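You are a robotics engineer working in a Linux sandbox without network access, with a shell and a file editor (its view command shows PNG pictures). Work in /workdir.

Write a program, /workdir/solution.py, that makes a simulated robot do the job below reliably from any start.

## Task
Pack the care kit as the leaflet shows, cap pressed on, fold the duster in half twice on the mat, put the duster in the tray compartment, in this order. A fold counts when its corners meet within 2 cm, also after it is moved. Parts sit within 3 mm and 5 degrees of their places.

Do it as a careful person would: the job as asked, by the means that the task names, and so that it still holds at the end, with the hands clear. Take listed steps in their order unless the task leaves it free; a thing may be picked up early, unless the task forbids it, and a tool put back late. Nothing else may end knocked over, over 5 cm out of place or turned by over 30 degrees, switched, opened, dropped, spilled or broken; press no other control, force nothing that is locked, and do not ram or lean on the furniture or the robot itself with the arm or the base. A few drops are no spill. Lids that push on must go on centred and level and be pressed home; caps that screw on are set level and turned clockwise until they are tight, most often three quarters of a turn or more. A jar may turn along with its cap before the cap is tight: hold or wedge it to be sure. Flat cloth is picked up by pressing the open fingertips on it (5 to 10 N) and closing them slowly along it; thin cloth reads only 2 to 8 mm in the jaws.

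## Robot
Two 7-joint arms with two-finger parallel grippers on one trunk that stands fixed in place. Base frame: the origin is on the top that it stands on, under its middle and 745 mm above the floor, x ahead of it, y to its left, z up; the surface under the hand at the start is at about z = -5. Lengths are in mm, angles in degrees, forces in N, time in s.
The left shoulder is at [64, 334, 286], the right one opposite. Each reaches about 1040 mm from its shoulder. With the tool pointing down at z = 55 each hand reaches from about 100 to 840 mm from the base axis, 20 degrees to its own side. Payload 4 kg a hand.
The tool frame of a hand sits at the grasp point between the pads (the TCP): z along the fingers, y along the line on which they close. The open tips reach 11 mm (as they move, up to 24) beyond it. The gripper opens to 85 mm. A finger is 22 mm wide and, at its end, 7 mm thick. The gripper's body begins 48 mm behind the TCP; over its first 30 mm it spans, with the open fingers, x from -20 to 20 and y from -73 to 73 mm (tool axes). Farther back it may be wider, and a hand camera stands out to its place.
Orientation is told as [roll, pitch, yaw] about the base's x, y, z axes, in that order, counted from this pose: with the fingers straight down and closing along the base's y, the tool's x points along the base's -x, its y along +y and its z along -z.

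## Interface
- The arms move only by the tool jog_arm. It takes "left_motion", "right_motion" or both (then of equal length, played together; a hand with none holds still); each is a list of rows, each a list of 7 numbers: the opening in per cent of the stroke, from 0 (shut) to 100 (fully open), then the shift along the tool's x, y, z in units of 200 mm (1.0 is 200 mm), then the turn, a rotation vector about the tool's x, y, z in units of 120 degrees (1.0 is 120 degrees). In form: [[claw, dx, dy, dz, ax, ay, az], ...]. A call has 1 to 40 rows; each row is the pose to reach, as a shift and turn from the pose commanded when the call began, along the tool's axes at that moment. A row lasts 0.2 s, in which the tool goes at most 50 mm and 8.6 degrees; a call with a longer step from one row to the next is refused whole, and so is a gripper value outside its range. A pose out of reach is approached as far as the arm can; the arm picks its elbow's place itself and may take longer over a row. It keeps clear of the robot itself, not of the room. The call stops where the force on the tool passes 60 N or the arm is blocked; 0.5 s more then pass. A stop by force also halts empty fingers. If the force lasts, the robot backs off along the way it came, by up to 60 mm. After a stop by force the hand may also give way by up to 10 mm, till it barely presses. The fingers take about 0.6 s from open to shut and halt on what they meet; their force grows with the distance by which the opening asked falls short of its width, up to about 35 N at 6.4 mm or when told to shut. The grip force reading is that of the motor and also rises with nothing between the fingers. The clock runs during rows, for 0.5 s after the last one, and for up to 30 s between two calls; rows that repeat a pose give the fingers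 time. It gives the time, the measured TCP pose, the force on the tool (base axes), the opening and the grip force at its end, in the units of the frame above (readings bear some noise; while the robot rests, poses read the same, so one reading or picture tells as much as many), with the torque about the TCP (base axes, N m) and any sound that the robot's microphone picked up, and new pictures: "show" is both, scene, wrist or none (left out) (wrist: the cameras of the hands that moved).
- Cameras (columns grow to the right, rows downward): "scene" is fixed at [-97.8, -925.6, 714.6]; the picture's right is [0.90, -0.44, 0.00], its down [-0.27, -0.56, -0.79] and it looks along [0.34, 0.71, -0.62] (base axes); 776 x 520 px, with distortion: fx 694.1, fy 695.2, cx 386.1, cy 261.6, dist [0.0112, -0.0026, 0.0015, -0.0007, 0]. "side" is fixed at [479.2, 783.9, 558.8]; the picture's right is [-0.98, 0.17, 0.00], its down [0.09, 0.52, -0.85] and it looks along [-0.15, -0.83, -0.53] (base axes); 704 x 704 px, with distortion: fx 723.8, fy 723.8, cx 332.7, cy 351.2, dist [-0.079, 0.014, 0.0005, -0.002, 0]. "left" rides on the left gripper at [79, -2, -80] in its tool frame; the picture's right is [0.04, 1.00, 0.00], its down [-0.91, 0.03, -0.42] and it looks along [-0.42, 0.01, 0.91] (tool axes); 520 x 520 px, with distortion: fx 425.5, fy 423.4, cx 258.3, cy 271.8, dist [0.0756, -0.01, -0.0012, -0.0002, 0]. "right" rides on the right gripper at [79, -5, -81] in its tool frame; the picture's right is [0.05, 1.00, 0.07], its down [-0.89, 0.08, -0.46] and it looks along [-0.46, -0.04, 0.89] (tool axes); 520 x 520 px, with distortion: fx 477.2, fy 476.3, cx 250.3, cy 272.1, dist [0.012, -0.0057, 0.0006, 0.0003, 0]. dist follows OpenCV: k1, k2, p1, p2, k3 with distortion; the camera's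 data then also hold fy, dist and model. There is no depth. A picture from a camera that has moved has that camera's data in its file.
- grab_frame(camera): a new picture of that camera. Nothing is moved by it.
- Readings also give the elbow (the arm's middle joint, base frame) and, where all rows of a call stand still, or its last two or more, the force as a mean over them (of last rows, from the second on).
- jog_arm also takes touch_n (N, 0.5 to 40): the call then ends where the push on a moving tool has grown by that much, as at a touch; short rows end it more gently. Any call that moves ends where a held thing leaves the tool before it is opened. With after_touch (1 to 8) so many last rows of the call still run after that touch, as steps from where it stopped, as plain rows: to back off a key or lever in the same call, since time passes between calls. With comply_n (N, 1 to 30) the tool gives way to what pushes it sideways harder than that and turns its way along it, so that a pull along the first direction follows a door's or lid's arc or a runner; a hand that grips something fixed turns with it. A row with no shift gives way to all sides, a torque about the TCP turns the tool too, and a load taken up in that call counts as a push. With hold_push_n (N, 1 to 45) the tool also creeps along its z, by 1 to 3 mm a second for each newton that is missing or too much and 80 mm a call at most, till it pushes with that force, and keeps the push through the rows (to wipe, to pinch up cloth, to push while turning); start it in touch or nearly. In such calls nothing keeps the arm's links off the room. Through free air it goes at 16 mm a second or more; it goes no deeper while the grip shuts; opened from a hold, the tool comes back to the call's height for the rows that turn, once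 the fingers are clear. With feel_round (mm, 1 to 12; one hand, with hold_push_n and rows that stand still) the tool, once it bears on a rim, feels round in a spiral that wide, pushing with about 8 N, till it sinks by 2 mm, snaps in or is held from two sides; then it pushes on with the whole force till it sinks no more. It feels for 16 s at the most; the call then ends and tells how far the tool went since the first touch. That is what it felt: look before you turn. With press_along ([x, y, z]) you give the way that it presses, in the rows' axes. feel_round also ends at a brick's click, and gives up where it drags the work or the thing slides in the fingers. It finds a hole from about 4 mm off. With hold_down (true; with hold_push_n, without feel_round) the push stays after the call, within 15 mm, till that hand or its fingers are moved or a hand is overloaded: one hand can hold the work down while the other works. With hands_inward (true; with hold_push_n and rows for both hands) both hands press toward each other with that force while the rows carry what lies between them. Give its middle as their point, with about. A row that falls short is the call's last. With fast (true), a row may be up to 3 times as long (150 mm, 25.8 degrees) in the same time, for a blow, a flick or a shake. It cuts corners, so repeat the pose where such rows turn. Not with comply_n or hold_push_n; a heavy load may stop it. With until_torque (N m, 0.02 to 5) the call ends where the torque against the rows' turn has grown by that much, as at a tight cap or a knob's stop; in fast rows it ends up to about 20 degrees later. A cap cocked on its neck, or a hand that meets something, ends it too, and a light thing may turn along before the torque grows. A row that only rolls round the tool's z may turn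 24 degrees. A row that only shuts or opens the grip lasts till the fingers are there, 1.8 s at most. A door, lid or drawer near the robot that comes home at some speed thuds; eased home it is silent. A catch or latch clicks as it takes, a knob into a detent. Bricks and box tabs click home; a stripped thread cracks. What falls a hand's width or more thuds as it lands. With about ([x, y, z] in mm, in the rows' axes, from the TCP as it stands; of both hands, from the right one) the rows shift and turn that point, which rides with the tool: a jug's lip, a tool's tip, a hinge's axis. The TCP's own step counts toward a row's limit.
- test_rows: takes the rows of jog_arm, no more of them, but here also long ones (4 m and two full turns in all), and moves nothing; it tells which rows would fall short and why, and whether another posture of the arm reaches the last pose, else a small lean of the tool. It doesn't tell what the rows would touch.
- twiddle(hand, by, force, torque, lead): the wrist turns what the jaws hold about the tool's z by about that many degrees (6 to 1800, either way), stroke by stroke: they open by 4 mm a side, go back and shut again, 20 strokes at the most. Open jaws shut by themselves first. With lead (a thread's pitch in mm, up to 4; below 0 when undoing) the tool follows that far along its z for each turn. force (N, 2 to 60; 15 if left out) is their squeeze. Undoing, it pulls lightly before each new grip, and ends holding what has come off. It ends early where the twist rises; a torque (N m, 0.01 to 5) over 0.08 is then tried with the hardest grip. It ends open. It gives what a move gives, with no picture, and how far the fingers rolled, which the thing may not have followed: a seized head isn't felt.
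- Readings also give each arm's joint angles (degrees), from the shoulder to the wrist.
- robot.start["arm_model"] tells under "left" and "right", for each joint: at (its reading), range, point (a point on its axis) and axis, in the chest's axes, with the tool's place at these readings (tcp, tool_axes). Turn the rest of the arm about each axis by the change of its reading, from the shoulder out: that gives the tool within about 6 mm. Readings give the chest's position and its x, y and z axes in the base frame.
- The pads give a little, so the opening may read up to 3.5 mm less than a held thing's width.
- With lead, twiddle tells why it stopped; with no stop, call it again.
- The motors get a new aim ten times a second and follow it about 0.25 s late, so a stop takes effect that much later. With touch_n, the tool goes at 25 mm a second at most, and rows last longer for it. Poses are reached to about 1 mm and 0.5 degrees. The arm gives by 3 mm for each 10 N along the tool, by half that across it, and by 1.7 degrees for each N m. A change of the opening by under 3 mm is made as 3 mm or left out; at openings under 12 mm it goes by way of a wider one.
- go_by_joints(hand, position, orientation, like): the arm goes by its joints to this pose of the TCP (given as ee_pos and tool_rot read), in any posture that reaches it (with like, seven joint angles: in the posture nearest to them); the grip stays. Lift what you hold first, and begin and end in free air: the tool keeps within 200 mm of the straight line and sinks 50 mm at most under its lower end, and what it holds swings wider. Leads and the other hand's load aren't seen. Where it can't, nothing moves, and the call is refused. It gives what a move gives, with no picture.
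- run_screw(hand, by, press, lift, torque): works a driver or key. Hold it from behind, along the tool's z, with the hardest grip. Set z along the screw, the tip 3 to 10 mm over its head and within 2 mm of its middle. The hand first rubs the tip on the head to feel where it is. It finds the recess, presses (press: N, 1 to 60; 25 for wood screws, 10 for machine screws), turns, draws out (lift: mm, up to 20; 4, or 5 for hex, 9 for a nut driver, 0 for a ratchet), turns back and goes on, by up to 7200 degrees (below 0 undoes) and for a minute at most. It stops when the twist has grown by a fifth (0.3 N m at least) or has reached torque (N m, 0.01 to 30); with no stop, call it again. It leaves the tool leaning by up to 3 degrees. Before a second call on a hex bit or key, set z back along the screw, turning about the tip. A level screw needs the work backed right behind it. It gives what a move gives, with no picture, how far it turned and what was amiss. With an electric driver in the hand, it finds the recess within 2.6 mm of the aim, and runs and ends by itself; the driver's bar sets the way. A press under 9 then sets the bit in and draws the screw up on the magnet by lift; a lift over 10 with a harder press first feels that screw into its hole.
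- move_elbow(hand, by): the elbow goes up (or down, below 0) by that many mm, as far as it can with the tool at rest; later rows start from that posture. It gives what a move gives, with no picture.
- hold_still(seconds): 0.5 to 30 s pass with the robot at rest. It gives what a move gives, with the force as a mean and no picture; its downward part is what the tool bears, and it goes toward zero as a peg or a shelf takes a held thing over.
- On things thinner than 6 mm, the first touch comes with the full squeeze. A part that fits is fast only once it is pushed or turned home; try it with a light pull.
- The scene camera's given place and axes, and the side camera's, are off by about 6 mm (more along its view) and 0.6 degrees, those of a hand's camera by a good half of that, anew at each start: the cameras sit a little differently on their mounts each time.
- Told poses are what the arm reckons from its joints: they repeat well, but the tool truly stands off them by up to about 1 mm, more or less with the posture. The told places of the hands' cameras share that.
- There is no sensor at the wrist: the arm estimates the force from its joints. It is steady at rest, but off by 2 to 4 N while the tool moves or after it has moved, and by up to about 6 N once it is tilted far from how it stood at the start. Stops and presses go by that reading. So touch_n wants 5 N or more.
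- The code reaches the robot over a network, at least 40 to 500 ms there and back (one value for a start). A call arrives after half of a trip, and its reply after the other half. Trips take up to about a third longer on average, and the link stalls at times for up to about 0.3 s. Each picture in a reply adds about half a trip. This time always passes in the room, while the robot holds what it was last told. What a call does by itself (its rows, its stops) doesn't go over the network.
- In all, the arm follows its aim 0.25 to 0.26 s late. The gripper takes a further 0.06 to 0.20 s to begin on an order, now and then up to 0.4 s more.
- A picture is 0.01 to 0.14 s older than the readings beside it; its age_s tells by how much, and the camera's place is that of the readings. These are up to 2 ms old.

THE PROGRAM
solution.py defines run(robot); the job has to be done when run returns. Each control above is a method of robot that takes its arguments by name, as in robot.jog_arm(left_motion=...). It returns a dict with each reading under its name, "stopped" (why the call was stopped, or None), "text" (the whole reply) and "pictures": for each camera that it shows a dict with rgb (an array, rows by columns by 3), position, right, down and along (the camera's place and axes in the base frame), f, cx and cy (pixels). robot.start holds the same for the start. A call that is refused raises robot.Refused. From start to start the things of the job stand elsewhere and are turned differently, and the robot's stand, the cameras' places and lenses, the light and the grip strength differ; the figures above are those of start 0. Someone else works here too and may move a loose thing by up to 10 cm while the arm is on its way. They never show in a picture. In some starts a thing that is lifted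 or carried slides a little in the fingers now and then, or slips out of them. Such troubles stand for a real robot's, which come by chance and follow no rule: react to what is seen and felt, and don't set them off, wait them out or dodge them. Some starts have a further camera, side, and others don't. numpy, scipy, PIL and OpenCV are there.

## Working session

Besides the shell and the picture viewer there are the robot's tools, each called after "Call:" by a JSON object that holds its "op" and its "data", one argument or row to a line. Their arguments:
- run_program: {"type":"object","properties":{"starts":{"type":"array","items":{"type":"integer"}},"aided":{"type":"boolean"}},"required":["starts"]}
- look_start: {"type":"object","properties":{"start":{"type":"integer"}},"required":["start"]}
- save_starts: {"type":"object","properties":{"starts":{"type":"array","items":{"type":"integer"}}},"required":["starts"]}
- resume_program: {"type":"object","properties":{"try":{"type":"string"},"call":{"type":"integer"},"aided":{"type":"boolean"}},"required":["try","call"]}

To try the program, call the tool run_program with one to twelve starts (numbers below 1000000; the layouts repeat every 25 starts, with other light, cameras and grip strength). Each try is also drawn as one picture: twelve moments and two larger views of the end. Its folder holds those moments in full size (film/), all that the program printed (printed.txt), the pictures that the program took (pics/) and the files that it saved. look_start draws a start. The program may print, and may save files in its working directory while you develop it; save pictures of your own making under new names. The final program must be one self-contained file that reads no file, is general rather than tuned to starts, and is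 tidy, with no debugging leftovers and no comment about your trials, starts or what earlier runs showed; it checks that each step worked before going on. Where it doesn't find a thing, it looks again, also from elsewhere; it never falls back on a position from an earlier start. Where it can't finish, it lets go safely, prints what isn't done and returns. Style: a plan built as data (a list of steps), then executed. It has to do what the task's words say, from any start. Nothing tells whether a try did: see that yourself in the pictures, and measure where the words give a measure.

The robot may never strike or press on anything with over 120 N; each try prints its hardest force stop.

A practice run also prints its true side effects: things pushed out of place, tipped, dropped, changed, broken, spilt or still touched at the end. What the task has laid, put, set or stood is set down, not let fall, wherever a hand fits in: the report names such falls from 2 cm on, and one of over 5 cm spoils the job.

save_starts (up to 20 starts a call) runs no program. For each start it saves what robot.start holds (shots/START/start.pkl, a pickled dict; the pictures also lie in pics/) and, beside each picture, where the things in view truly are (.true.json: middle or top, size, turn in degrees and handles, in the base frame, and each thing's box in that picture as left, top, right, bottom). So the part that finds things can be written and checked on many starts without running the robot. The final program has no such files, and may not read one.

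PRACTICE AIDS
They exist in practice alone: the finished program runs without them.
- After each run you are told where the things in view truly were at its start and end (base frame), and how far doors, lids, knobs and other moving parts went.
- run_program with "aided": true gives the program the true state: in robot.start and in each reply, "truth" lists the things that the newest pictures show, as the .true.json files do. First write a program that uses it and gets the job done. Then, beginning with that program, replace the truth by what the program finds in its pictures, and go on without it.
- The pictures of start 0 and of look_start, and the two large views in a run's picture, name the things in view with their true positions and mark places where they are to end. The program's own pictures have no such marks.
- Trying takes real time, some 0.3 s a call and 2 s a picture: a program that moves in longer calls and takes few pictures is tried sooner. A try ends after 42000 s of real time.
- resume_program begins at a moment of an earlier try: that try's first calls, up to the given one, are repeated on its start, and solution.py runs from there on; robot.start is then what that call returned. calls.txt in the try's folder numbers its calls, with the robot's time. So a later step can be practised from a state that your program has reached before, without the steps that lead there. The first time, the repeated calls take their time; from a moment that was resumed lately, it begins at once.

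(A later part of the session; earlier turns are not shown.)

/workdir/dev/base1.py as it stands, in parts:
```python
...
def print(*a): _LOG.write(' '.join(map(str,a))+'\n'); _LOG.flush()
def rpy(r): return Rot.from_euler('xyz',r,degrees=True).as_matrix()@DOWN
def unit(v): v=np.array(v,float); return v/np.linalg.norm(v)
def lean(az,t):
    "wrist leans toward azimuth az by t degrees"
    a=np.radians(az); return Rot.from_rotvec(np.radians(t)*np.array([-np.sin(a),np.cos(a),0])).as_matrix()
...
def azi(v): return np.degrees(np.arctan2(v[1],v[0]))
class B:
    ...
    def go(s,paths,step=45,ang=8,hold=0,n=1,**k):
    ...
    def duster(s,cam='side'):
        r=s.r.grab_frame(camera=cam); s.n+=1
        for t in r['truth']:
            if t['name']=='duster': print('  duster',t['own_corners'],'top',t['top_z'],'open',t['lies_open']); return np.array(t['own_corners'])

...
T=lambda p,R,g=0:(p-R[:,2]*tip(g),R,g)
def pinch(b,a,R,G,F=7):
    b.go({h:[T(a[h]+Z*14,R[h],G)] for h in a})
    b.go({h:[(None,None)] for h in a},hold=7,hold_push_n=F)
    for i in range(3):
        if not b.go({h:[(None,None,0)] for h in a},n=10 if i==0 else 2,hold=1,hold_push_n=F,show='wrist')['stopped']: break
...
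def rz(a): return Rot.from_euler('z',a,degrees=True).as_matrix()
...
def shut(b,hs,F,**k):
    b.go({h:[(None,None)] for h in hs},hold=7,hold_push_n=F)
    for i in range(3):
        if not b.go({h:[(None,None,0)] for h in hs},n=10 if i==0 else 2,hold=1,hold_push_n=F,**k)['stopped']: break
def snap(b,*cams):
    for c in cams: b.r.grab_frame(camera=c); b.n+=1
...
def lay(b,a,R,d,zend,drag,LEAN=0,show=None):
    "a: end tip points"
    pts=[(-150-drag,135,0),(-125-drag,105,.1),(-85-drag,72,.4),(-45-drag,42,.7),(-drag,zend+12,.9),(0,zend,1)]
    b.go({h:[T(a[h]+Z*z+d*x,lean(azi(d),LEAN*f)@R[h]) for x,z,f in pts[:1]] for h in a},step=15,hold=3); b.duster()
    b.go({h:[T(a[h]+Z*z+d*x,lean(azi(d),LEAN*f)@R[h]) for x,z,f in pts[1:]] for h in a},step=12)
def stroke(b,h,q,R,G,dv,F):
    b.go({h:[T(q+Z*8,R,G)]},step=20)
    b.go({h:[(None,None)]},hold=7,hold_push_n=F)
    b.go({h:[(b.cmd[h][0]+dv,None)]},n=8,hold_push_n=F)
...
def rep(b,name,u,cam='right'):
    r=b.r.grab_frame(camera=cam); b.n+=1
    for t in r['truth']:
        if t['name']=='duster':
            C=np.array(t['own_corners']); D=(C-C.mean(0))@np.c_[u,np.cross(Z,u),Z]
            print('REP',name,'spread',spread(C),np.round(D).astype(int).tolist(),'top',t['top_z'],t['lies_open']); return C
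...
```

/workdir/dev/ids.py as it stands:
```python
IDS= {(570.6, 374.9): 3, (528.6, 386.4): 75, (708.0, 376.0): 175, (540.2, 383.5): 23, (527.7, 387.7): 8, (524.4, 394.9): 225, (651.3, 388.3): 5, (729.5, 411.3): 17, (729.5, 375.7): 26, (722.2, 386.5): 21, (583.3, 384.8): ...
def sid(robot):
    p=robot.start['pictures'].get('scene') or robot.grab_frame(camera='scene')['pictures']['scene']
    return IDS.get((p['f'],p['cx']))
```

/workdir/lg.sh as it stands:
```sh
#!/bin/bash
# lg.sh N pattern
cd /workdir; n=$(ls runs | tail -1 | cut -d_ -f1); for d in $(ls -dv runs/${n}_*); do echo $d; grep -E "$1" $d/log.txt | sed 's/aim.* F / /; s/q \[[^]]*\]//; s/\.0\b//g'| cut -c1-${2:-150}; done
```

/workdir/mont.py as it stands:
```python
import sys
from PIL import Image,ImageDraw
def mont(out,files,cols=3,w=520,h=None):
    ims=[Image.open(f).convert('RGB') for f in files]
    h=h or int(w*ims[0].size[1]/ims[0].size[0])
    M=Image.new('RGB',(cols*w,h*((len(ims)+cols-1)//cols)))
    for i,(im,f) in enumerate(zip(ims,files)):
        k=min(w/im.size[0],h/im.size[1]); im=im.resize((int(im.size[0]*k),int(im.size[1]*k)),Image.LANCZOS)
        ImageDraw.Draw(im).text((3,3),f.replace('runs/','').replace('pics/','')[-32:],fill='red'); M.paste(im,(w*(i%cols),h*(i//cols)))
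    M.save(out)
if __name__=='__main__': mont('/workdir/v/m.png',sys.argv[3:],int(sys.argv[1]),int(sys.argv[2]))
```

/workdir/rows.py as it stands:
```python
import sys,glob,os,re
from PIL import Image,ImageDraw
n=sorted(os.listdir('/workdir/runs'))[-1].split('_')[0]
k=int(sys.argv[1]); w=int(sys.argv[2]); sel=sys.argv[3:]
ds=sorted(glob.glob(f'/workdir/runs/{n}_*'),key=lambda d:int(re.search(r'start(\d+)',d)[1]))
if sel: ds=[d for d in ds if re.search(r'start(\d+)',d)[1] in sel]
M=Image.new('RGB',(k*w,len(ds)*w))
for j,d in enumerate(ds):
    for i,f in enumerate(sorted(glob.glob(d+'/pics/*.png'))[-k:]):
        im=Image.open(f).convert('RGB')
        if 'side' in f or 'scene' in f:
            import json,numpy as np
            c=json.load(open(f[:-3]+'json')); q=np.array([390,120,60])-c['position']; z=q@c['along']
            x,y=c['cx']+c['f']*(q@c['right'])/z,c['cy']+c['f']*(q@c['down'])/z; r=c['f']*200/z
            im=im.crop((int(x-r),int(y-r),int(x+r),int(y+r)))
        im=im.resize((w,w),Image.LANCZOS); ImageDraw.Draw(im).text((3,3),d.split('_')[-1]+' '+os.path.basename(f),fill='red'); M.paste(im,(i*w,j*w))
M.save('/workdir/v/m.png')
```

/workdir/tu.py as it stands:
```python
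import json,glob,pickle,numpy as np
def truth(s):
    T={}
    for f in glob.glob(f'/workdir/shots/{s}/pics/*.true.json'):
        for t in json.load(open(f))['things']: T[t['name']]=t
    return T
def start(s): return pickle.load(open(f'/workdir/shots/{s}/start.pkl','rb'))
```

View /workdir/start0/pics/000_side.png

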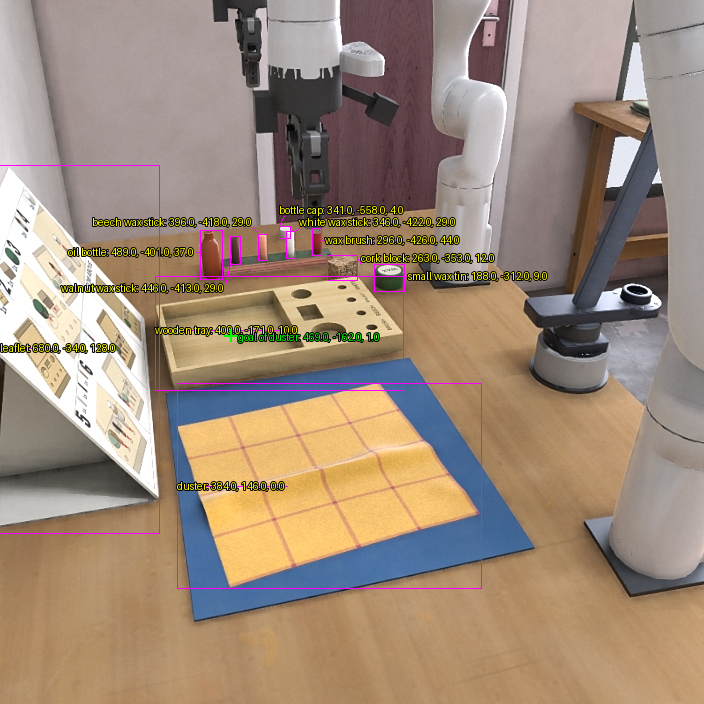

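```bash
cd /workdir && cat >> dev/base1.py <<'EOF'
def fold1o(b,over=33,G=55,side=22,F=8,LEAN=20,du=15,xend=117):
    "fold 1 laid with its open edge over the left edge of the mat"
    tr={t['name']:t for t in b.r.start['truth']}
    NL,NR,FR,FL=np.array(tr['duster']['own_corners']); M=tr['mat']; mc=np.array(M['top']); ym=M['yaw']+90
    u=unit(FL+FR-NL-NR); v=unit(FL-FR); c=(NL+NR+FR+FL)/4; y=azi(u); ym=y+(ym-y+90)%180-90
    um=rz(ym)[:,0]; vm=rz(ym)[:,1]; e=mc+vm*(190+over)+um*du; e[2]=c[2]
    a={'left':(FL+NL)/2-v*side,'right':(FR+NR)/2+v*side}; R0=rpy([0,0,y+270])
    b.go({'left':[([380,200,280],rpy([0,0,135])),T(a['left']+Z*100,R0,G)],'right':[([400,-330,300],rpy([0,0,135])),([380,min(-150,a['right'][1]-50),300],R0)]})
    b.go({'right':[T(a['right']+Z*100,R0,G)]})
    pinch(b,a,{h:R0 for h in a},G,F)
    a['left']=a['left']+v*3; a['right']=a['right']-v*3
    d=-vm; t=ym-y-90
    b.go({h:[T(a[h]+Z*150,R0)] for h in a},step=15)
    b.go({h:[T(c+rz(t*f)@(a[h]-c)+Z*(150-20*f)+(e-d*40-c)*f,rz(t*f)@R0) for f in np.linspace(0,1,19)[1:]] for h in a},step=25,hold=3)
    a={h:e+rz(t)@(a[h]-c) for h in a}; R0=rz(t)@R0
    b.go({h:[T(a[h]+Z*z+d*x,lean(azi(d),LEAN*f)@R0) for x,z,f in ((10,106,.1),(57,78,.3),(88,47,.6),(106,25,.9),(xend,15,1))] for h in a},step=12)
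    b.go({h:[T(a[h]+Z*(18+LEAN/3)+d*(xend+3),b.cmd[h][1],45)] for h in a},n=4)
    b.go({h:[(b.cmd[h][0]+Z*100+d*20,R0)] for h in a},step=25)
    c=e+d*70
    b.go({'left':[(c+vm*130+um*80+Z*150,rpy([0,0,ym+225])),(c+vm*140+Z*150,rpy([0,0,ym+270]))],'right':[(c-vm*170-um*80+Z*150,rpy([0,0,ym+135])),(c-vm*170+Z*150,rpy([0,0,ym+90]))]})
    C=b.duster('right')
    print('REP fold1',np.round((C-e)@np.c_[um,vm,Z]).astype(int).tolist())
    return C,mc,um,vm
EOF
cat dev/base1.py dev/ids.py > solution.py; cat >> solution.py <<'EOF'
def run(robot):
    b=B(robot); S=sid(robot); A,Bh='right','left'; LE=20
    ins,F,G={0:(6,8,55),25:(3,8,55),50:(9,8,55),6:(6,5,55),16:(6,12,55),14:(6,8,50),75:(0,0,0)}[S]
    C,mc,um,vm=fold1o(b,over=33 if F else 57)
    u=unit(C[3]-C[2]); u[2]=0; v=np.cross(Z,u); m=C.mean(0); m[2]-=1; w=-v
    V={'left':rpy([0,0,azi(u)+270]),'right':rpy([0,0,azi(u)+90])}
    RR=lambda h,t: lean(azi(v if h=='left' else w),t)@V[h]
    P=lambda h,s,t: m+w*(s+11*np.cos(np.radians(t))*(1 if h=='left' else -1))+Z*11*np.sin(np.radians(t))
    if not F:
        for i,f in enumerate((3,3,8,8,20,20)):
            s=1 if i%2 else -1
            q=(C[0]+C[3])/2-u*35+w*18
            b.go({Bh:[T(q+Z*30,V[Bh],30)]}); stroke(b,Bh,q,V[Bh],30,u*s*15,f); b.go({Bh:[T(q+Z*30+u*s*15,V[Bh],30)]})
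            C2=b.duster(Bh); print('REP stroke',f,s*15,np.round((C2-C)[[0,3]]@np.c_[u,v]).tolist()); C=C2
        return
    R={h:RR(h,LE) for h in V}; a={A:P(A,135,LE)+Z*3,Bh:P(Bh,ins,LE)}; o={A:w,Bh:v}
    b.go({h:[T(a[h]+Z*80+o[h]*30,R[h],G),T(a[h]+Z*20,R[h],G),T(a[h]+Z*4+o[h]*1.5,R[h],G)] for h in a},step=30,show='wrist')
    shut(b,list(a),F,show='wrist'); print('REP gaps',[b.last[h+'_finger_gap'] for h in a])
    d=um; a={h:a[h]+o[h]*2 for h in a}
    b.go({h:[T(a[h]+Z*150,R[h])] for h in a},step=12); rep(b,'hang',u,A); snap(b,Bh)
    c=(a[A]+a[Bh])/2; a={h:a[h]-c+mc+um*40 for h in a}
    lay(b,a,R,d,16,15,LEAN=30)
    b.go({h:[T(a[h]+Z*27+d*3,b.cmd[h][1],40)] for h in a},n=4)
    b.go({h:[(b.cmd[h][0]+Z*100+o[h]*40,R[h])] for h in a},step=20); rep(b,'laid',u,A)
EOF
```

```text
(no output)
```

Call:
{"op": "run_program", "data": {
  "starts": [0,25,50,75,6,14,16],
  "aided": true
}}

```text
start 0: the program ran to its end; ended at 66 s after 24 calls; force stops 0; side effects: none; picture: runs/021_start0/film.png
truly, at the start (base frame, mm): small wax tin middle [188.0, -312.0, 9.0], turned 12.0 degrees; cork block middle [263.0, -353.0, 12.0], turned -151.0 degrees; oil bottle middle [489.0, -401.0, 37.0], turned 14.0 degrees; wax brush middle [296.0, -426.0, 44.0], turned -85.0 degrees; beech wax stick middle [396.0, -418.0, 29.0], turned -85.0 degrees; walnut wax stick middle [446.0, -413.0, 29.0], turned -85.0 degrees; white wax stick middle [346.0, -422.0, 29.0], turned -85.0 degrees; bottle cap middle [341.0, -558.0, 4.0], turned 50.0 degrees; duster middle [384.0, 146.0, 0.0], its own corners [[222.0, 251.0, -1.0], [274.0, -15.0, -1.0], [547.0, 39.0, -1.0], [495.0, 305.0, -1.0]], 99% lying open; mat top [373.0, 133.0, -2.0], turned -85.0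 degrees; tray compartment top [469.0, -162.0, 1.0], turned -82.0 degrees; wooden tray middle [400.0, -171.0, 10.0], turned -82.0 degrees; leaflet middle [680.0, -34.0, 128.0], turned -85.0 degrees
truly, at the end (base frame, mm): small wax tin middle [188.0, -312.0, 9.0], turned 12.0 degrees; cork block middle [263.0, -353.0, 12.0], turned -151.0 degrees; oil bottle middle [489.0, -401.0, 37.0], turned 14.0 degrees; wax brush middle [296.0, -426.0, 44.0], turned -85.0 degrees; beech wax stick middle [396.0, -418.0, 29.0], turned -85.0 degrees; walnut wax stick middle [446.0, -413.0, 29.0], turned -85.0 degrees; white wax stick middle [346.0, -422.0, 29.0], turned -85.0 degrees; bottle cap middle [341.0, -558.0, 4.0], turned 50.0 degrees; duster middle [363.0, 137.0, 2.0], its own corners [[303.0, 202.0, -1.0], [298.0, 201.0, 2.0], [294.0, 200.0, 1.0], [291.0, 194.0, 0.0]], 26% lying open; mat top [373.0, 133.0, -2.0], turned -85.0 degrees; tray compartment top [469.0, -162.0, 1.0], turned -82.0 degrees; leaflet middle [680.0, -34.0, 128.0], turned -85.0 degrees; wooden tray middle [400.0, -171.0, 10.0], turned -82.0 degrees

start 25: the program ran to its end; ended at 70 s after 24 calls; force stops 0; side effects: none; picture: runs/021_start25/film.png
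truly, at the start (base frame, mm): small wax tin middle [188.0, -312.0, 9.0], turned 12.0 degrees; cork block middle [263.0, -353.0, 12.0], turned -151.0 degrees; oil bottle middle [489.0, -401.0, 37.0], turned 14.0 degrees; wax brush middle [296.0, -426.0, 44.0], turned -85.0 degrees; beech wax stick middle [396.0, -418.0, 29.0], turned -85.0 degrees; walnut wax stick middle [446.0, -413.0, 29.0], turned -85.0 degrees; white wax stick middle [346.0, -422.0, 29.0], turned -85.0 degrees; bottle cap middle [341.0, -558.0, 4.0], turned 50.0 degrees; duster middle [384.0, 146.0, 0.0], its own corners [[222.0, 251.0, -1.0], [274.0, -15.0, -1.0], [547.0, 39.0, -1.0], [495.0, 305.0, -1.0]], 99% lying open; mat top [373.0, 133.0, -2.0], turned -85.0 degrees; tray compartment top [469.0, -162.0, 1.0], turned -82.0 degrees; leaflet middle [680.0, -34.0, 128.0], turned -85.0 degrees; wooden tray middle [400.0, -171.0, 10.0], turned -82.0 degrees
truly, at the end (base frame, mm): small wax tin middle [188.0, -312.0, 9.0], turned 12.0 degrees; cork block middle [263.0, -353.0, 12.0], turned -151.0 degrees; oil bottle middle [489.0, -401.0, 37.0], turned 14.0 degrees; wax brush middle [296.0, -426.0, 44.0], turned -85.0 degrees; beech wax stick middle [396.0, -418.0, 29.0], turned -85.0 degrees; walnut wax stick middle [446.0, -413.0, 29.0], turned -85.0 degrees; white wax stick middle [346.0, -422.0, 29.0], turned -85.0 degrees; bottle cap middle [341.0, -558.0, 4.0], turned 50.0 degrees; duster middle [356.0, 134.0, 3.0], its own corners [[291.0, 186.0, -1.0], [286.0, 190.0, 2.0], [280.0, 193.0, 1.0], [281.0, 188.0, 0.0]], 26% lying open; mat top [373.0, 133.0, -2.0], turned -85.0 degrees; tray compartment top [469.0, -162.0, 1.0], turned -82.0 degrees; leaflet middle [680.0, -34.0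, 128.0], turned -85.0 degrees; wooden tray middle [400.0, -171.0, 10.0], turned -82.0 degrees

start 50: the program ran to its end; ended at 76 s after 24 calls; force stops 0; side effects: none; picture: runs/021_start50/film.png
truly, at the start (base frame, mm): small wax tin middle [188.0, -312.0, 9.0], turned 12.0 degrees; cork block middle [263.0, -353.0, 12.0], turned -151.0 degrees; oil bottle middle [489.0, -401.0, 37.0], turned 14.0 degrees; wax brush middle [296.0, -426.0, 44.0], turned -85.0 degrees; beech wax stick middle [396.0, -418.0, 29.0], turned -85.0 degrees; walnut wax stick middle [446.0, -413.0, 29.0], turned -85.0 degrees; white wax stick middle [346.0, -422.0, 29.0], turned -85.0 degrees; bottle cap middle [341.0, -558.0, 4.0], turned 50.0 degrees; duster middle [384.0, 146.0, 0.0], its own corners [[222.0, 251.0, -1.0], [274.0, -15.0, -1.0], [547.0, 39.0, -1.0], [495.0, 305.0, -1.0]], 99% lying open; mat top [373.0, 133.0, -2.0], turned -85.0 degrees; tray compartment top [469.0, -162.0, 1.0], turned -82.0 degrees; leaflet middle [680.0, -34.0, 128.0], turned -85.0 degrees; wooden tray middle [400.0, -171.0, 10.0], turned -82.0 degrees
truly, at the end (base frame, mm): small wax tin middle [188.0, -312.0, 9.0], turned 12.0 degrees; cork block middle [263.0, -353.0, 12.0], turned -151.0 degrees; oil bottle middle [489.0, -401.0, 37.0], turned 14.0 degrees; wax brush middle [296.0, -426.0, 44.0], turned -85.0 degrees; beech wax stick middle [396.0, -418.0, 29.0], turned -85.0 degrees; walnut wax stick middle [446.0, -413.0, 29.0], turned -85.0 degrees; white wax stick middle [346.0, -422.0, 29.0], turned -85.0 degrees; bottle cap middle [341.0, -558.0, 4.0], turned 50.0 degrees; duster middle [352.0, 146.0, 6.0], its own corners [[298.0, 217.0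, -1.0], [289.0, 208.0, 2.0], [286.0, 208.0, 1.0], [291.0, 208.0, 0.0]], 26% lying open; mat top [373.0, 133.0, -2.0], turned -85.0 degrees; tray compartment top [469.0, -162.0, 1.0], turned -82.0 degrees; leaflet middle [680.0, -34.0, 128.0], turned -85.0 degrees; wooden tray middle [400.0, -171.0, 10.0], turned -82.0 degrees

start 75: the program ran to its end; ended at 84 s after 48 calls; force stops 0; side effects: none; picture: runs/021_start75/film.png
truly, at the start (base frame, mm): small wax tin middle [188.0, -312.0, 9.0], turned 12.0 degrees; cork block middle [263.0, -353.0, 12.0], turned -151.0 degrees; oil bottle middle [489.0, -401.0, 37.0], turned 14.0 degrees; wax brush middle [296.0, -426.0, 44.0], turned -85.0 degrees; beech wax stick middle [396.0, -418.0, 29.0], turned -85.0 degrees; walnut wax stick middle [446.0, -413.0, 29.0], turned -85.0 degrees; white wax stick middle [346.0, -422.0, 29.0], turned -85.0 degrees; bottle cap middle [341.0, -558.0, 4.0], turned 50.0 degrees; duster middle [384.0, 146.0, 0.0], its own corners [[222.0, 251.0, -1.0], [274.0, -15.0, -1.0], [547.0, 39.0, -1.0], [495.0, 305.0, -1.0]], 99% lying open; mat top [373.0, 133.0, -2.0], turned -85.0 degrees; tray compartment top [469.0, -161.0, 1.0], turned -82.0 degrees; leaflet middle [680.0, -34.0, 128.0], turned -85.0 degrees; wooden tray middle [400.0, -171.0, 10.0], turned -82.0 degrees
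truly, at the end (base frame, mm): small wax tin middle [188.0, -312.0, 9.0], turned 12.0 degrees; cork block middle [263.0, -353.0, 12.0], turned -151.0 degrees; oil bottle middle [489.0, -401.0, 37.0], turned 14.0 degrees; wax brush middle [296.0, -426.0, 44.0], turned -85.0 degrees; beech wax stick middle [396.0, -418.0, 29.0], turned -85.0 degrees; walnut wax stick middle [446.0, -413.0, 29.0], turned -85.0 degrees; white wax stick middle [346.0, -422.0, 29.0], turned -85.0 degrees; bottle cap middle [341.0, -558.0, 4.0], turned 50.0 degrees; duster middle [389.0, 326.0, -2.0], its own corners [[523.0, 399.0, -3.0], [249.0, 384.0, -4.0], [246.0, 382.0, -4.0], [521.0, 398.0, -4.0]], 53% lying open; mat top [373.0, 133.0, -2.0], turned -85.0 degrees; tray compartment top [469.0, -161.0, 1.0], turned -82.0 degrees; leaflet middle [680.0, -34.0, 128.0], turned -85.0 degrees; wooden tray middle [400.0, -171.0, 10.0], turned -82.0 degrees

start 6: the program ran to its end; ended at 61 s after 24 calls; force stops 0; side effects: none; picture: runs/021_start6/film.png
truly, at the start (base frame, mm): small wax tin middle [123.0, -623.0, 7.0], turned -41.0 degrees; cork block middle [447.0, -633.0, 10.0], turned -60.0 degrees; oil bottle middle [256.0, -679.0, 35.0], turned -60.0 degrees; wax brush middle [383.0, -582.0, 42.0], turned -92.0 degrees; beech wax stick middle [233.0, -578.0, 27.0], turned -92.0 degrees; walnut wax stick middle [333.0, -581.0, 27.0], turned -92.0 degrees; white wax stick middle [283.0, -579.0, 27.0], turned -92.0 degrees; bottle cap middle [562.0, -585.0, 2.0], turned 167.0 degrees; duster middle [356.0, -42.0, -2.0], its own corners [[204.0, 78.0, -3.0], [231.0, -191.0, -3.0], [507.0, -164.0, -3.0], [481.0, 106.0, -3.0]], 99% lying open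; mat top [375.0, -32.0, -4.0], turned -92.0 degrees; tray compartment top [432.0, -381.0, -1.0], turned -93.0 degrees; leaflet middle [662.0, -246.0, 126.0], turned -92.0 degrees; wooden tray middle [362.0, -378.0, 8.0], turned -93.0 degrees
truly, at the end (base frame, mm): small wax tin middle [123.0, -623.0, 7.0], turned -41.0 degrees; cork block middle [447.0, -633.0, 10.0], turned -60.0 degrees; oil bottle middle [256.0, -679.0, 35.0], turned -60.0 degrees; wax brush middle [383.0, -582.0, 42.0], turned -92.0 degrees; beech wax stick middle [233.0, -578.0, 27.0], turned -92.0 degrees; walnut wax stick middle [333.0, -581.0, 27.0], turned -92.0 degrees; white wax stick middle [283.0, -579.0, 27.0], turned -92.0 degrees; bottle cap middle [562.0, -585.0, 2.0], turned 167.0 degrees; duster middle [361.0, -20.0, -1.0], its own corners [[301.0, 44.0, -3.0], [307.0, 55.0, -1.0], [301.0, 53.0, -1.0], [301.0, 49.0, -2.0]], 26% lying open; mat top [375.0, -32.0, -4.0], turned -92.0 degrees; tray compartment top [432.0, -381.0, -1.0], turned -93.0 degrees; leaflet middle [662.0, -246.0, 126.0], turned -92.0 degrees; wooden tray middle [362.0, -378.0, 8.0], turned -93.0 degrees

start 14: the program ran to its end; ended at 80 s after 24 calls; force stops 0; side effects: none; picture: runs/021_start14/film.png
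truly, at the start (base frame, mm): small wax tin middle [377.0, -545.0, 9.0], turned 91.0 degrees; cork block middle [79.0, -551.0, 12.0], turned 15.0 degrees; oil bottle middle [3.0, -605.0, 37.0], turned 145.0 degrees; wax brush middle [262.0, -620.0, 44.0], turned -94.0 degrees; beech wax stick middle [163.0, -614.0, 29.0], turned -94.0 degrees; walnut wax stick middle [212.0, -617.0, 29.0], turned -94.0 degrees; white wax stick middle [312.0, -623.0, 29.0], turned -94.0 degrees; bottle cap middle [387.0, -707.0, 3.0], turned 7.0 degrees; duster middle [315.0, -97.0, -1.0], its own corners [[176.0, 37.0, -2.0], [176.0, -233.0, -2.0], [454.0, -233.0, -2.0], [454.0, 39.0, -2.0]], 99% lying open; mat top [321.0, -73.0, -2.0], turned -94.0 degrees; tray compartment top [377.0, -400.0, 1.0], turned -96.0 degrees; leaflet middle [602.0, -296.0, 127.0], turned -94.0 degrees
truly, at the end (base frame, mm): small wax tin middle [377.0, -545.0, 9.0], turned 91.0 degrees; cork block middle [79.0, -551.0, 12.0], turned 15.0 degrees; oil bottle middle [3.0, -605.0, 37.0], turned 145.0 degrees; wax brush middle [262.0, -620.0, 44.0], turned -94.0 degrees; beech wax stick middle [163.0, -614.0, 29.0], turned -94.0 degrees; walnut wax stick middle [212.0, -617.0, 29.0], turned -94.0 degrees; white wax stick middle [312.0, -623.0, 29.0], turned -94.0 degrees; bottle cap middle [387.0, -707.0, 3.0], turned 7.0 degrees; duster middle [307.0, -63.0, 2.0], its own corners [[253.0, 8.0, -2.0], [248.0, 5.0, 1.0], [246.0, 6.0, -1.0], [247.0, 5.0, -2.0]], 25% lying open; mat top [321.0, -73.0, -2.0], turned -94.0 degrees; tray compartment top [377.0, -400.0, 1.0], turned -96.0 degrees; leaflet middle [602.0, -296.0, 127.0], turned -94.0 degrees; wooden tray middle [307.0, -393.0, 10.0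], turned -96.0 degrees

start 16: the program ran to its end; ended at 66 s after 24 calls; force stops 0; side effects: none; picture: runs/021_start16/film.png
truly, at the start (base frame, mm): small wax tin middle [211.0, -667.0, 11.0], turned 131.0 degrees; cork block middle [379.0, -515.0, 14.0], turned 151.0 degrees; oil bottle middle [508.0, -544.0, 39.0], turned -63.0 degrees; wax brush middle [237.0, -578.0, 46.0], turned -91.0 degrees; beech wax stick middle [337.0, -579.0, 31.0], turned -91.0 degrees; walnut wax stick middle [387.0, -580.0, 31.0], turned -91.0 degrees; white wax stick middle [287.0, -579.0, 31.0], turned -91.0 degrees; bottle cap middle [109.0, -485.0, 5.0], turned 130.0 degrees; duster middle [362.0, -45.0, 1.0], its own corners [[204.0, 66.0, 0.0], [246.0, -201.0, 0.0], [520.0, -158.0, 0.0], [478.0, 110.0, 0.0]], 99% lying open; mat top [368.0, -30.0, 0.0], turned -91.0 degrees; tray compartment top [430.0, -340.0, 3.0], turned -91.0 degrees; leaflet middle [652.0, -207.0, 129.0], turned -92.0 degrees; wooden tray middle [360.0, -339.0, 12.0], turned -91.0 degrees
truly, at the end (base frame, mm): small wax tin middle [211.0, -667.0, 11.0], turned 131.0 degrees; cork block middle [379.0, -515.0, 14.0], turned 151.0 degrees; oil bottle middle [508.0, -544.0, 39.0], turned -63.0 degrees; wax brush middle [237.0, -578.0, 46.0], turned -91.0 degrees; beech wax stick middle [337.0, -579.0, 31.0], turned -91.0 degrees; walnut wax stick middle [387.0, -580.0, 31.0], turned -91.0 degrees; white wax stick middle [287.0, -579.0, 31.0], turned -91.0 degrees; bottle cap middle [109.0, -485.0, 5.0], turned 130.0 degrees; duster middle [352.0, -26.0, 6.0], its own corners [[288.0, 33.0, 0.0], [287.0, 41.0, 2.0], [284.0, 40.0, 1.0], [284.0, 31.0, 1.0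]], 26% lying open; mat top [368.0, -30.0, 0.0], turned -91.0 degrees; tray compartment top [430.0, -340.0, 3.0], turned -91.0 degrees; leaflet middle [652.0, -207.0, 129.0], turned -92.0 degrees; wooden tray middle [360.0, -339.0, 12.0], turned -91.0 degrees
```

```bash
cd /workdir && ./lg.sh 'REP|reach|Error' 170; python3 rows.py 8 195
```

```text
runs/021_start0
#7 t26.7 l  [0.4, -2, -0.3] gap 2 34.7  ['right hand out of reach, approached as far as the arm can: row 18 (row 18: joint 4 at its ']
#7 t26.7 r  [-0.4, 1, 0.9] gap 2 35.3  ['right hand out of reach, approached as far as the arm can: row 18 (row 18: joint 4 at its ']
REP fold1 [[140, 1, -2], [-138, 4, -3], [-141, 2, -3], [138, 1, -3]]
REP gaps [1.6, 7.2]
REP hang spread 27 [[2, 8, 16], [-6, -3, 0], [-1, -1, -6], [4, -4, -8]] top 165 0.09
REP laid spread 14 [[7, 2, -2], [2, 2, 2], [-2, 1, 0], [-6, -5, 0]] top 20 0.26
runs/021_start6
REP fold1 [[149, -14, -1], [-130, 3, -3], [-136, 2, -3], [141, -9, -3]]
REP gaps [2.4, 5.4]
REP hang spread 18 [[4, -7, -1], [-5, 6, 8], [-1, 1, -4], [3, 0, -3]] top 164 0.05
REP laid spread 13 [[-1, -6, -1], [4, 5, 1], [-2, 3, 1], [-1, -1, 0]] top 10 0.26
runs/021_start14
REP fold1 [[141, 2, -2], [-137, 4, -2], [-141, 3, -3], [138, 1, -3]]
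REP gaps [1.6, 5.9]
REP hang spread 17 [[7, 1, 0], [-10, 0, 4], [0, -2, -2], [3, 1, -2]] top 162 0.08
#19 t68 r  [-1.1, 0.4, -0.4] gap 1.6 41.6  ['right hand out of reach, approached as far as the arm can: row 13 (row 13: joint 4 at its ']
#19 t68 l  [0.3, 0.1, 0.4] gap 3.1 42.2  ['right hand out of reach, approached as far as the arm can: row 13 (row 13: joint 4 at its ']
REP laid spread 7 [[4, 2, -1], [0, -1, 2], [-2, 0, 0], [-1, -1, -1]] top 24 0.25
runs/021_start16
REP fold1 [[139, 5, -2], [-139, 2, -2], [-142, 2, -3], [136, 2, -3]]
REP gaps [6.8, 8.4]
REP hang spread 14 [[4, -1, 2], [-8, -4, 3], [1, 5, -2], [4, 1, -3]] top 166 0.09
REP laid spread 10 [[2, -3, -1], [1, 5, 1], [-2, 4, 0], [-2, -5, 0]] top 27 0.26
runs/021_start25
#7 t27.2 l  [0.5, 1.3, -1.4] gap 1.9 39.8  ['right hand out of reach, approached as far as the arm can: row 18 (row 18: joint 4 at its ']
#7 t27.2 r  [-0.5, -0.6, 0.3] gap 1.9 40  ['right hand out of reach, approached as far as the arm can: row 18 (row 18: joint 4 at its ']
REP fold1 [[140, 2, -2], [-139, 3, -2], [-142, 2, -3], [137, 3, -3]]
REP gaps [1.7, 6.5]
REP hang spread 21 [[8, -8, 2], [-8, 2, 5], [-6, 6, -4], [7, 0, -4]] top 165 0.1
REP laid spread 13 [[6, -4, -2], [2, 1, 2], [-4, 4, 0], [-4, -1, 0]] top 28 0.26
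runs/021_start50
#7 t31.5 l  [0.6, 1.4, 0.1] gap 1.9 27.8  ['right hand out of reach, approached as far as the arm can: row 18 (row 18: joint 4 at its ']
#7 t31.5 r  [-0.6, -0.9, -0.9] gap 1.9 27.5  ['right hand out of reach, approached as far as the arm can: row 18 (row 18: joint 4 at its ']
REP fold1 [[139, 0, -2], [-139, 3, -2], [-140, 2, -3], [139, -4, -3]]
REP gaps [3.7, 4.1]
REP hang spread 20 [[5, 9, 8], [-5, -6, 0], [-1, -2, -6], [2, -1, -2]] top 163 0.07
REP laid spread 15 [[7, 6, -2], [-2, -2, 2], [-5, -2, 0], [0, -2, 0]] top 31 0.26
runs/021_start75
#7 t29 l  [-1.7, -1.2, -1.9] gap 2 35.9  ['right hand out of reach, approached as far as the arm can: row 22 (row 22: joint 4 at its ']
#7 t29 r  [0, -0.6, -0.5] gap 2 35.6  ['right hand out of reach, approached as far as the arm can: row 22 (row 22: joint 4 at its ']
REP fold1 [[140, 1, -2], [-138, 3, -3], [-140, 0, -3], [138, 1, -3]]
REP stroke 3 -15 [[-6, 3], [-7, 3]]
REP stroke 3 15 [[14, -0], [15, -0]]
REP stroke 8 -15 [[-9, 2], [-9, 1]]
REP stroke 8 15 [[15, -0], [13, 1]]
REP stroke 20 -15 [[-11, 1], [-10, 1]]
REP stroke 20 15 [[14, -1], [15, -1]]
```

View /workdir/v/m.png

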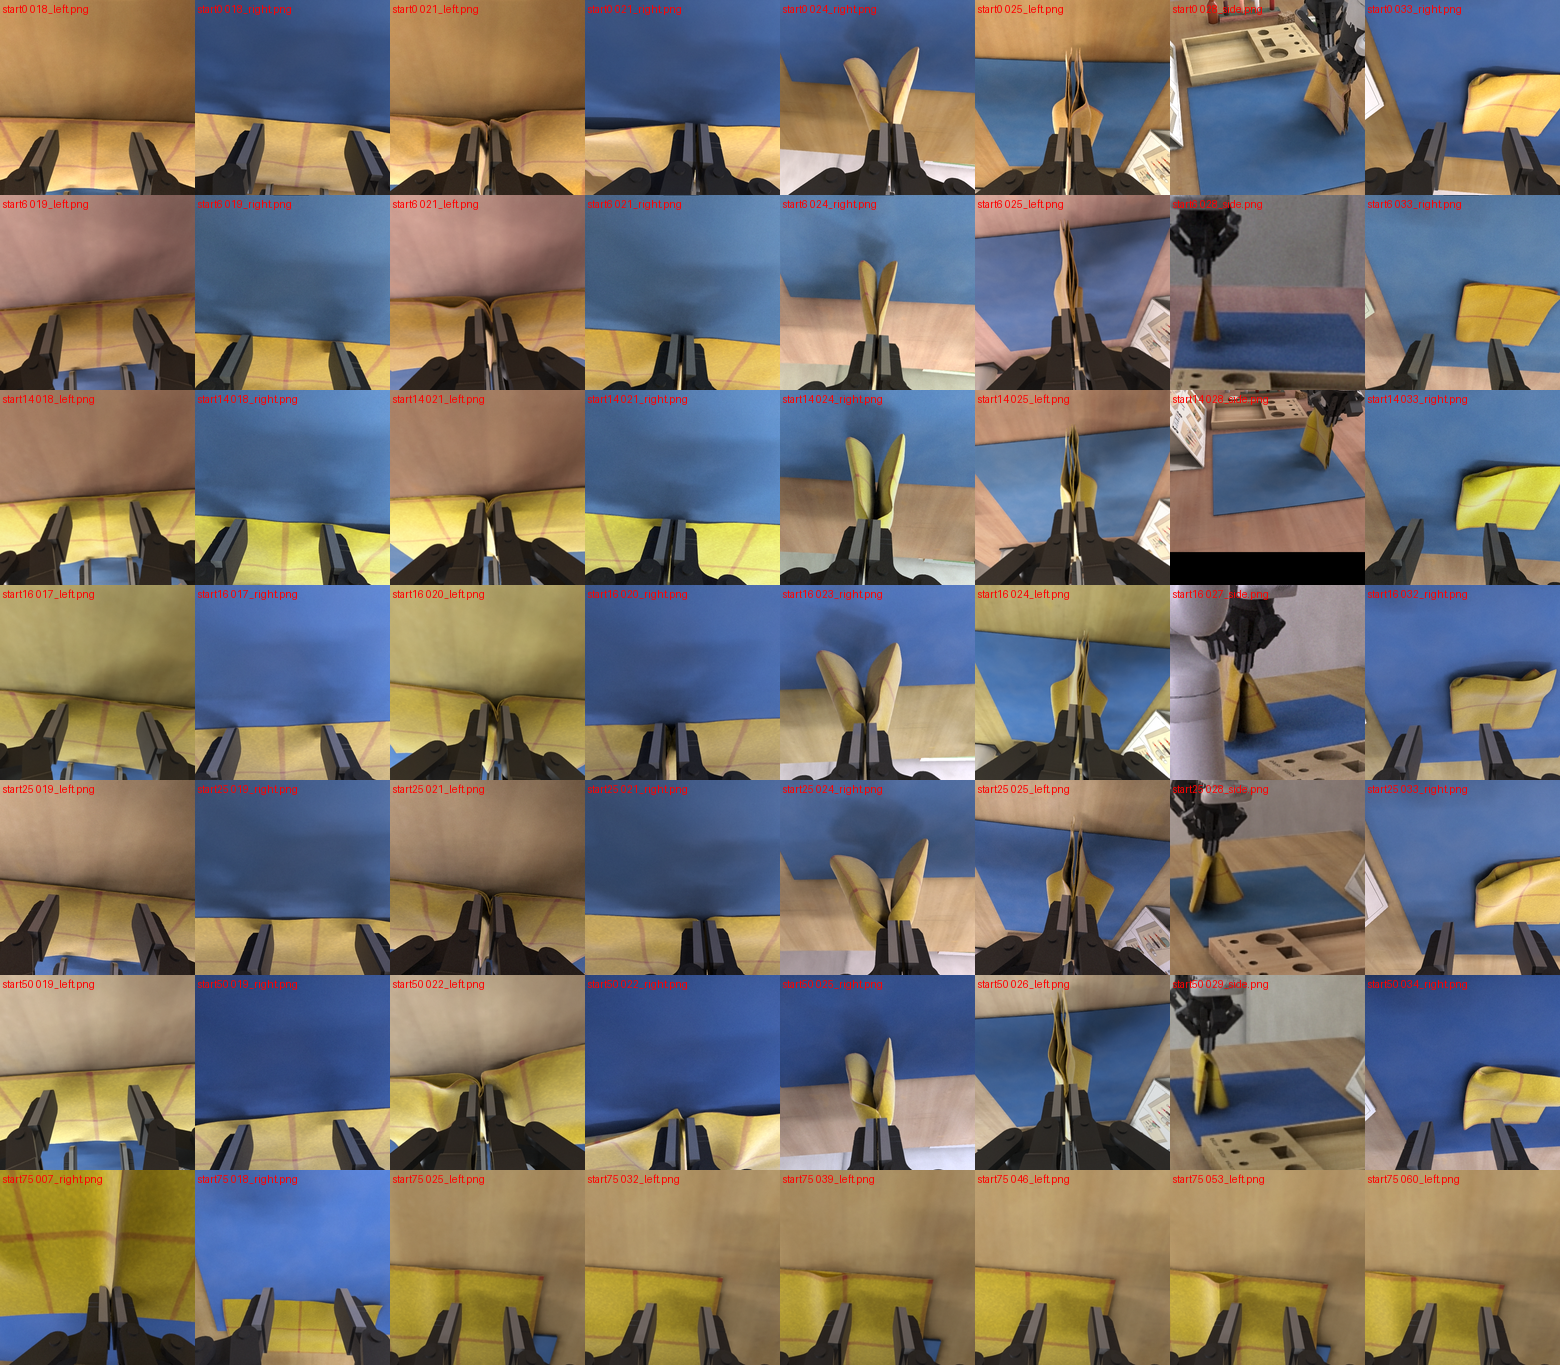

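```bash
cd /workdir && python3 -c "
from tu import *
import numpy as np
for s in range(25):
    t=truth(s)
    try:
        M=t['mat']; T=t['wooden tray']; L=t.get('leaflet'); D=np.array(t['duster']['own_corners'])
    except KeyError as e: print(s,e); continue
    g=lambda o:np.array(o.get('top') or o.get('centre'))[:2]
    a=np.radians(M['yaw']+90); u=np.array([np.cos(a),np.sin(a)]); v=np.array([-u[1],u[0]]); B=np.c_[u,v]
    I=lambda x:np.round(x).astype(int).tolist()
    d=D[3]-D[0]
    print(s,'mat',I(g(M)),I(np.degrees(a)),'tray',I((g(T)-g(M))@B),I(T['yaw']-M['yaw']),'leaf',L and (I((g(L)-g(M))@B),I(L['yaw']-M['yaw'])),'dust',I((D.mean(0)[:2]-g(M))@B),I(np.degrees(np.arctan2(d[1],d[0])-a)))
s=start(0); print(s['arm_model']); print([k for k in s]); print(start(3)['arm_model']['left']==s['arm_model']['left'], start(3)['left_ee_pos'],start(3)['right_ee_pos'],start(3)['chest position'],start(7)['left_ee_pos'],start(7)['right_ee_pos'])
"
```

```text
0 mat [373, 133] 5 tray [0, -305] 3 leaf ([291, -193], 0) dust [13, 11] 6
1 mat [386, 184] -2 tray [2, -327] -1 leaf ([288, -196], 0) dust [-13, 14] 5
2 mat [374, 205] 0 tray [2, -312] -2 leaf ([286, -185], -1) dust [12, 20] 4
3 mat [334, 184] 7 tray [7, -313] 3 leaf ([292, -207], 0) dust [2, 19] 11
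4 mat [338, 152] 4 tray [-5, -319] 0 leaf ([284, -216], -2) dust [-10, 26] 6
5 mat [346, 238] 6 tray [-2, -315] 3 leaf ([294, -204], 0) dust [-13, 22] 10
6 mat [375, -32] -2 tray [-1, -346] -1 leaf ([294, -204], 0) dust [-19, -11] 8
7 mat [332, 156] 6 tray [-6, -312] -1 leaf ([293, -206], 0) dust [-6, -20] 1
8 mat [352, 205] 4 tray [1, -311] 1 leaf ([293, -206], 0) dust [6, 21] 12
9 mat [347, 221] 7 tray [1, -336] 5 leaf ([293, -206], 0) dust [3, 16] 12
10 mat [369, 222] -2 tray [-4, -342] -3 leaf ([293, -186], 0) dust [-16, 29] 8
11 mat [358, 116] 4 tray [-4, -307] 0 leaf ([295, -203], 0) dust [-5, 18] 4
12 mat [248, -6] 47 tray [-2, -326] 2 leaf ([296, -203], 0) dust [-11, -35] 7
13 mat [346, 206] -1 tray [-2, -331] 1 leaf ([295, -203], 0) dust [-7, -25] 11
14 'wooden tray'
15 mat [337, 143] 3 tray [2, -318] 0 leaf ([294, -201], 0) dust [-2, -17] 3
16 mat [368, -30] -1 tray [-3, -309] 0 leaf ([287, -172], -1) dust [-6, -16] 10
17 mat [361, 202] 4 tray [-3, -327] 4 leaf ([288, -191], -1) dust [11, 19] 7
18 mat [294, 209] 2 tray [1, -322] -7 leaf ([293, -206], 0) dust [14, -15] 7
19 mat [366, 188] 3 tray [8, -301] 1 leaf ([292, -222], 0) dust [-9, 17] 7
20 mat [347, 197] 6 tray [3, -318] 5 leaf ([292, -208], 0) dust [12, 33] 6
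21 mat [254, -17] 45 tray [-4, -310] 0 leaf ([294, -194], 1) dust [15, -29] 6
22 mat [322, 149] 6 tray [2, -314] 5 leaf ([295, -203], 0) dust [12, 33] 7
23 mat [343, 217] -4 tray [4, -333] 6 leaf ([295, -203], 0) dust [10, 25] 6
24 mat [371, 185] -3 tray [9, -322] 2 leaf ([295, -205], 0) dust [0, -30] 9
{'left': {'at': [43.4, 18.73, -0.05, 88.8, 0.03, 72.48, 136.57], 'range': [[-175.0, 175.0], [-126.0, 126.0], [-175.0, 175.0], [2.0, 145.0], [-175.0, 175.0], [-117.0, 117.0], [-175.0, 175.0]], 'point': [[60.0, 330.0, -128.3], [63.7, 333.9, 0.0], [117.2, 292.1, 199.3], [161.9, 241.1, 398.5], [301.8, 99.8, 335.7], [375.0, 30.2, 303.8], [374.9, 30.1, 136.4]], 'axis': [[0.0, 0.0, -1.0], [0.687, 0.7266, 0.0], [0.2334, -0.2207, 0.947], [0.6876, 0.7261, -0.0003], [0.6923, -0.6558, -0.3012], [0.6877, 0.726, 0.0002], [0.0, 0.0002, -1.0]], 'slides': [False, False, False, False, False, False, False], 'tcp': [374.9, 30.1, -5.7], 'tool_axes': [[-1.0, 0.0004, 0.0], [0.0004, 1.0, 0.0002], [0.0, 0.0002, -1.0]]}, 'right': {'at': [32.21, 9.24, 60.14, 96.34, -8.13, 79.01, -150.83], 'range': [[-175.0, 175.0], [-126.0, 126.0], [-175.0, 175.0], [2.0, 145.0], [-175.0, 175.0], [-117.0, 117.0], [-175.0, 175.0]], 'point': [[60.0, -330.0, -128.3], [62.9, -334.5, 0.0], [94.8, -321.9, 207.7], [126.3, -298.3, 414.5], [308.0, -392.5, 374.3], [399.0, -443.0, 354.3], [399.4, -443.1, 186.9]], 'axis': [[0.0, 0.0, 1.0], [-0.533, 0.8461, 0.0], [-0.1358, -0.0856, -0.987], [0.4589, 0.8775, -0.1392], [-0.8577, 0.4784, 0.1884], [0.4871, 0.8733, -0.0004], [-0.0018, 0.0014, 1.0]], 'slides': [False, False, False, False, False, False, False], 'tcp': [399.6, -443.3, 44.8], 'tool_axes': [[-1.0, -0.0003, -0.0018], [-0.0003, 1.0, -0.0014], [0.0018, -0.0014, -1.0]]}}
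['stopped', 'text', 't', 'left_ee_pos', 'left_tool_rot', 'left_force', 'left_torque', 'left_finger_gap', 'left_finger_force', 'left_joint angles', 'left_elbow', 'right_ee_pos', 'right_tool_rot', 'right_force', 'right_torque', 'right_finger_gap', 'right_finger_force', 'right_joint angles', 'right_elbow', 'chest position', 'chest axes', 'pictures', 'arm_model']
False [541.8, 44.7, 314.6] [459.9, -427.7, 306.8] [-0.0, -0.0, 285.8] [371.8, -56.1, 257.6] [445.3, -537.1, 243.5]
```

```bash
cd /workdir && grep -E '^#' runs/021_start0/log.txt | sed -E 's/aim \[[^]]*\] //; s/ F \[[^]]*\]//; s/gap [0-9.]+ [0-9.]+//; s/t[0-9.]+ //' | cut -c1-110 | awk 'NR<16 || (NR>19 && NR%4<2)' ; python3 - <<'EOF'
from tu import *
for s in range(0,25,3):
    S=start(s); print(s,np.round(S['left_joint angles']),np.round(S['right_joint angles']))
EOF
python3 mont.py 2 700 runs/021_start0/film/$(ls runs/021_start0/film | sed -n 5p) runs/021_start0/film/$(ls runs/021_start0/film | sed -n 8p) shots/12/pics/*scene.png shots/21/pics/*scene.png; ls runs/021_start0/film | head -30 | tr '\n' ' '
```

```text
#1 l at [363.0, 257.0, 118.7] [-0.2, 0.1, -78.7]  q [50, 22, 47, 128, -26, 40, -86] 
#1 r at [380.3, -149.8, 299.6] [0.0, -0.1, -78.8]  q [41, 9, 14, 98, -2, 73, 74] 
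#2 r at [407.0, 33.1, 119.6] [0.0, 0.1, -78.9]  q [52, 37, 9, 91, -7, 52, 61] 
#3 l at [362.3, 257.0, 32.4] [-0.3, 0.2, -78.8]  q [36, 34, 30, 132, -44, 24, -69] 
#3 r at [406.7, 34.0, 33.7] [0.0, 0.1, -78.8]  q [51, 45, 8, 95, -9, 41, 63] 
#4 l at [363.0, 256.8, 19.0] [-0.1, 0.0, -78.9]  q [33, 36, 27, 133, -48, 21, -66] 
#4 r at [406.3, 33.3, 19.3] [0.0, 0.2, -78.8]  q [51, 47, 8, 95, -9, 39, 63] 
#5 l at [364.1, 256.6, 23.7] [0.1, 0.0, -78.6]  q [34, 36, 28, 132, -47, 22, -67] 
#5 r at [406.2, 34.5, 23.6] [0.1, 0.3, -78.8]  q [51, 46, 8, 95, -9, 39, 63] 
#6 l at [360.8, 259.7, 170.2] [0.0, 0.0, -79.2]  q [56, 15, 53, 124, -16, 48, -94] 
#6 r at [407.5, 30.9, 167.7] [-0.2, -0.1, -78.8]  q [52, 33, 10, 88, -6, 60, 61] 
#7 l at [481.0, 406.2, 150.8] [-0.1, -0.2, -175.3]  q [-22, 28, -17, 103, 10, 51, -4] ['right hand out of reac
#7 r at [251.0, 359.6, 146.7] [-0.1, 0.0, -169.4]  q [75, 75, 42, 2, -42, 103, -63] ['right hand out of reach,
#8 l at [495.9, 241.0, 36.5] [-20.0, 0.1, -174.9]  q [22, 46, -2, 98, 25, 49, -48] 
#8 r at [263.4, 222.0, 37.4] [-19.8, 0.1, -175.2]  q [82, 48, 28, 97, -61, 35, -10] 
#11 l at [362.1, 425.3, 148.4] [0.2, -0.1, -85.1]  q [-11, 15, 8, 124, -3, 42, -73] 
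#11 r at [388.2, 116.7, 149.3] [0.0, 0.3, 94.8]  q [84, 54, 65, 78, -48, 78, -105] 
#14 r at [380.1, 228.3, 21.8] [0.0, -20.2, 94.3]  q [80, 62, 50, 83, -75, 56, -91] 
#14 l at [369.3, 348.2, 19.4] [0.2, -19.9, -85.4]  q [-30, 39, -10, 130, -37, 22, -37] 
#16 r at [379.4, 224.7, 170.2] [0.0, -19.6, 94.6]  q [82, 50, 56, 77, -61, 69, -103] 
#16 l at [368.5, 349.8, 168.8] [0.1, -20.0, -85.5]  q [-23, 15, 0, 122, -24, 52, -55] 
#21 r at [428.7, 73.3, 32.6] [31.2, -16.6, 84.3]  q [51, 67, 44, 71, -66, 91, -88] 
#21 l at [419.6, 199.6, 30.4] [-31.5, -17.4, -74.9]  q [-12, 54, -22, 96, -8, 58, -99] 
#23 r at [433.9, 33.2, 141.5] [0.0, -19.5, 94.4]  q [69, 43, 57, 100, -62, 65, -73] 
#23 l at [418.8, 241.1, 137.9] [0.3, -19.7, -85.2]  q [-26, 25, -31, 120, -12, 36, -87] 
0 [ 43.  19.  -0.  89.   0.  72. 137.] [  32.    9.   60.   96.   -8.   79. -151.]
3 [ 22.  37. -20.  54.  12.  90. 142.] [  36.   27.   76.   91.  -26.   83. -138.]
6 [ 46.  29.  -8.  80.   4.  72. 126.] [-58.  26.  22.  86. -10.  69. -99.]
9 [ 20.  23. -19.  77.   8.  81. 141.] [-50.  41. -92.  96.  41.  87. 135.]
12 [ 38.  44.   0.  43.  -0.  92. 143.] [  32.    9.   61.   95.   -8.   80. -151.]
15 [ 33.  26. -24.  81.  11.  75. 123.] [  14.   15.   49.   96.  -11.   74. -143.]
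18 [ 22.  37. -19.  53.  11.  92. 143.] [-54.  35. -91.  93.  35.  88. 141.]
21 [ 49.  24.   4.  87.  -2.  69. 134.] [ -11.   24.   30.   80.  -12.   79. -138.]
24 [ 15.  24. -25.  84.  10.  74. 139.] [  31.   37.   66.   87.  -34.   78. -143.]
00_0s.png 01_8s.png 02_13s.png 03_20s.png 04_27s.png 05_33s.png 06_33s.png 07_40s.png 08_50s.png 09_58s.png 10_64s.png 11_66s.png 
```

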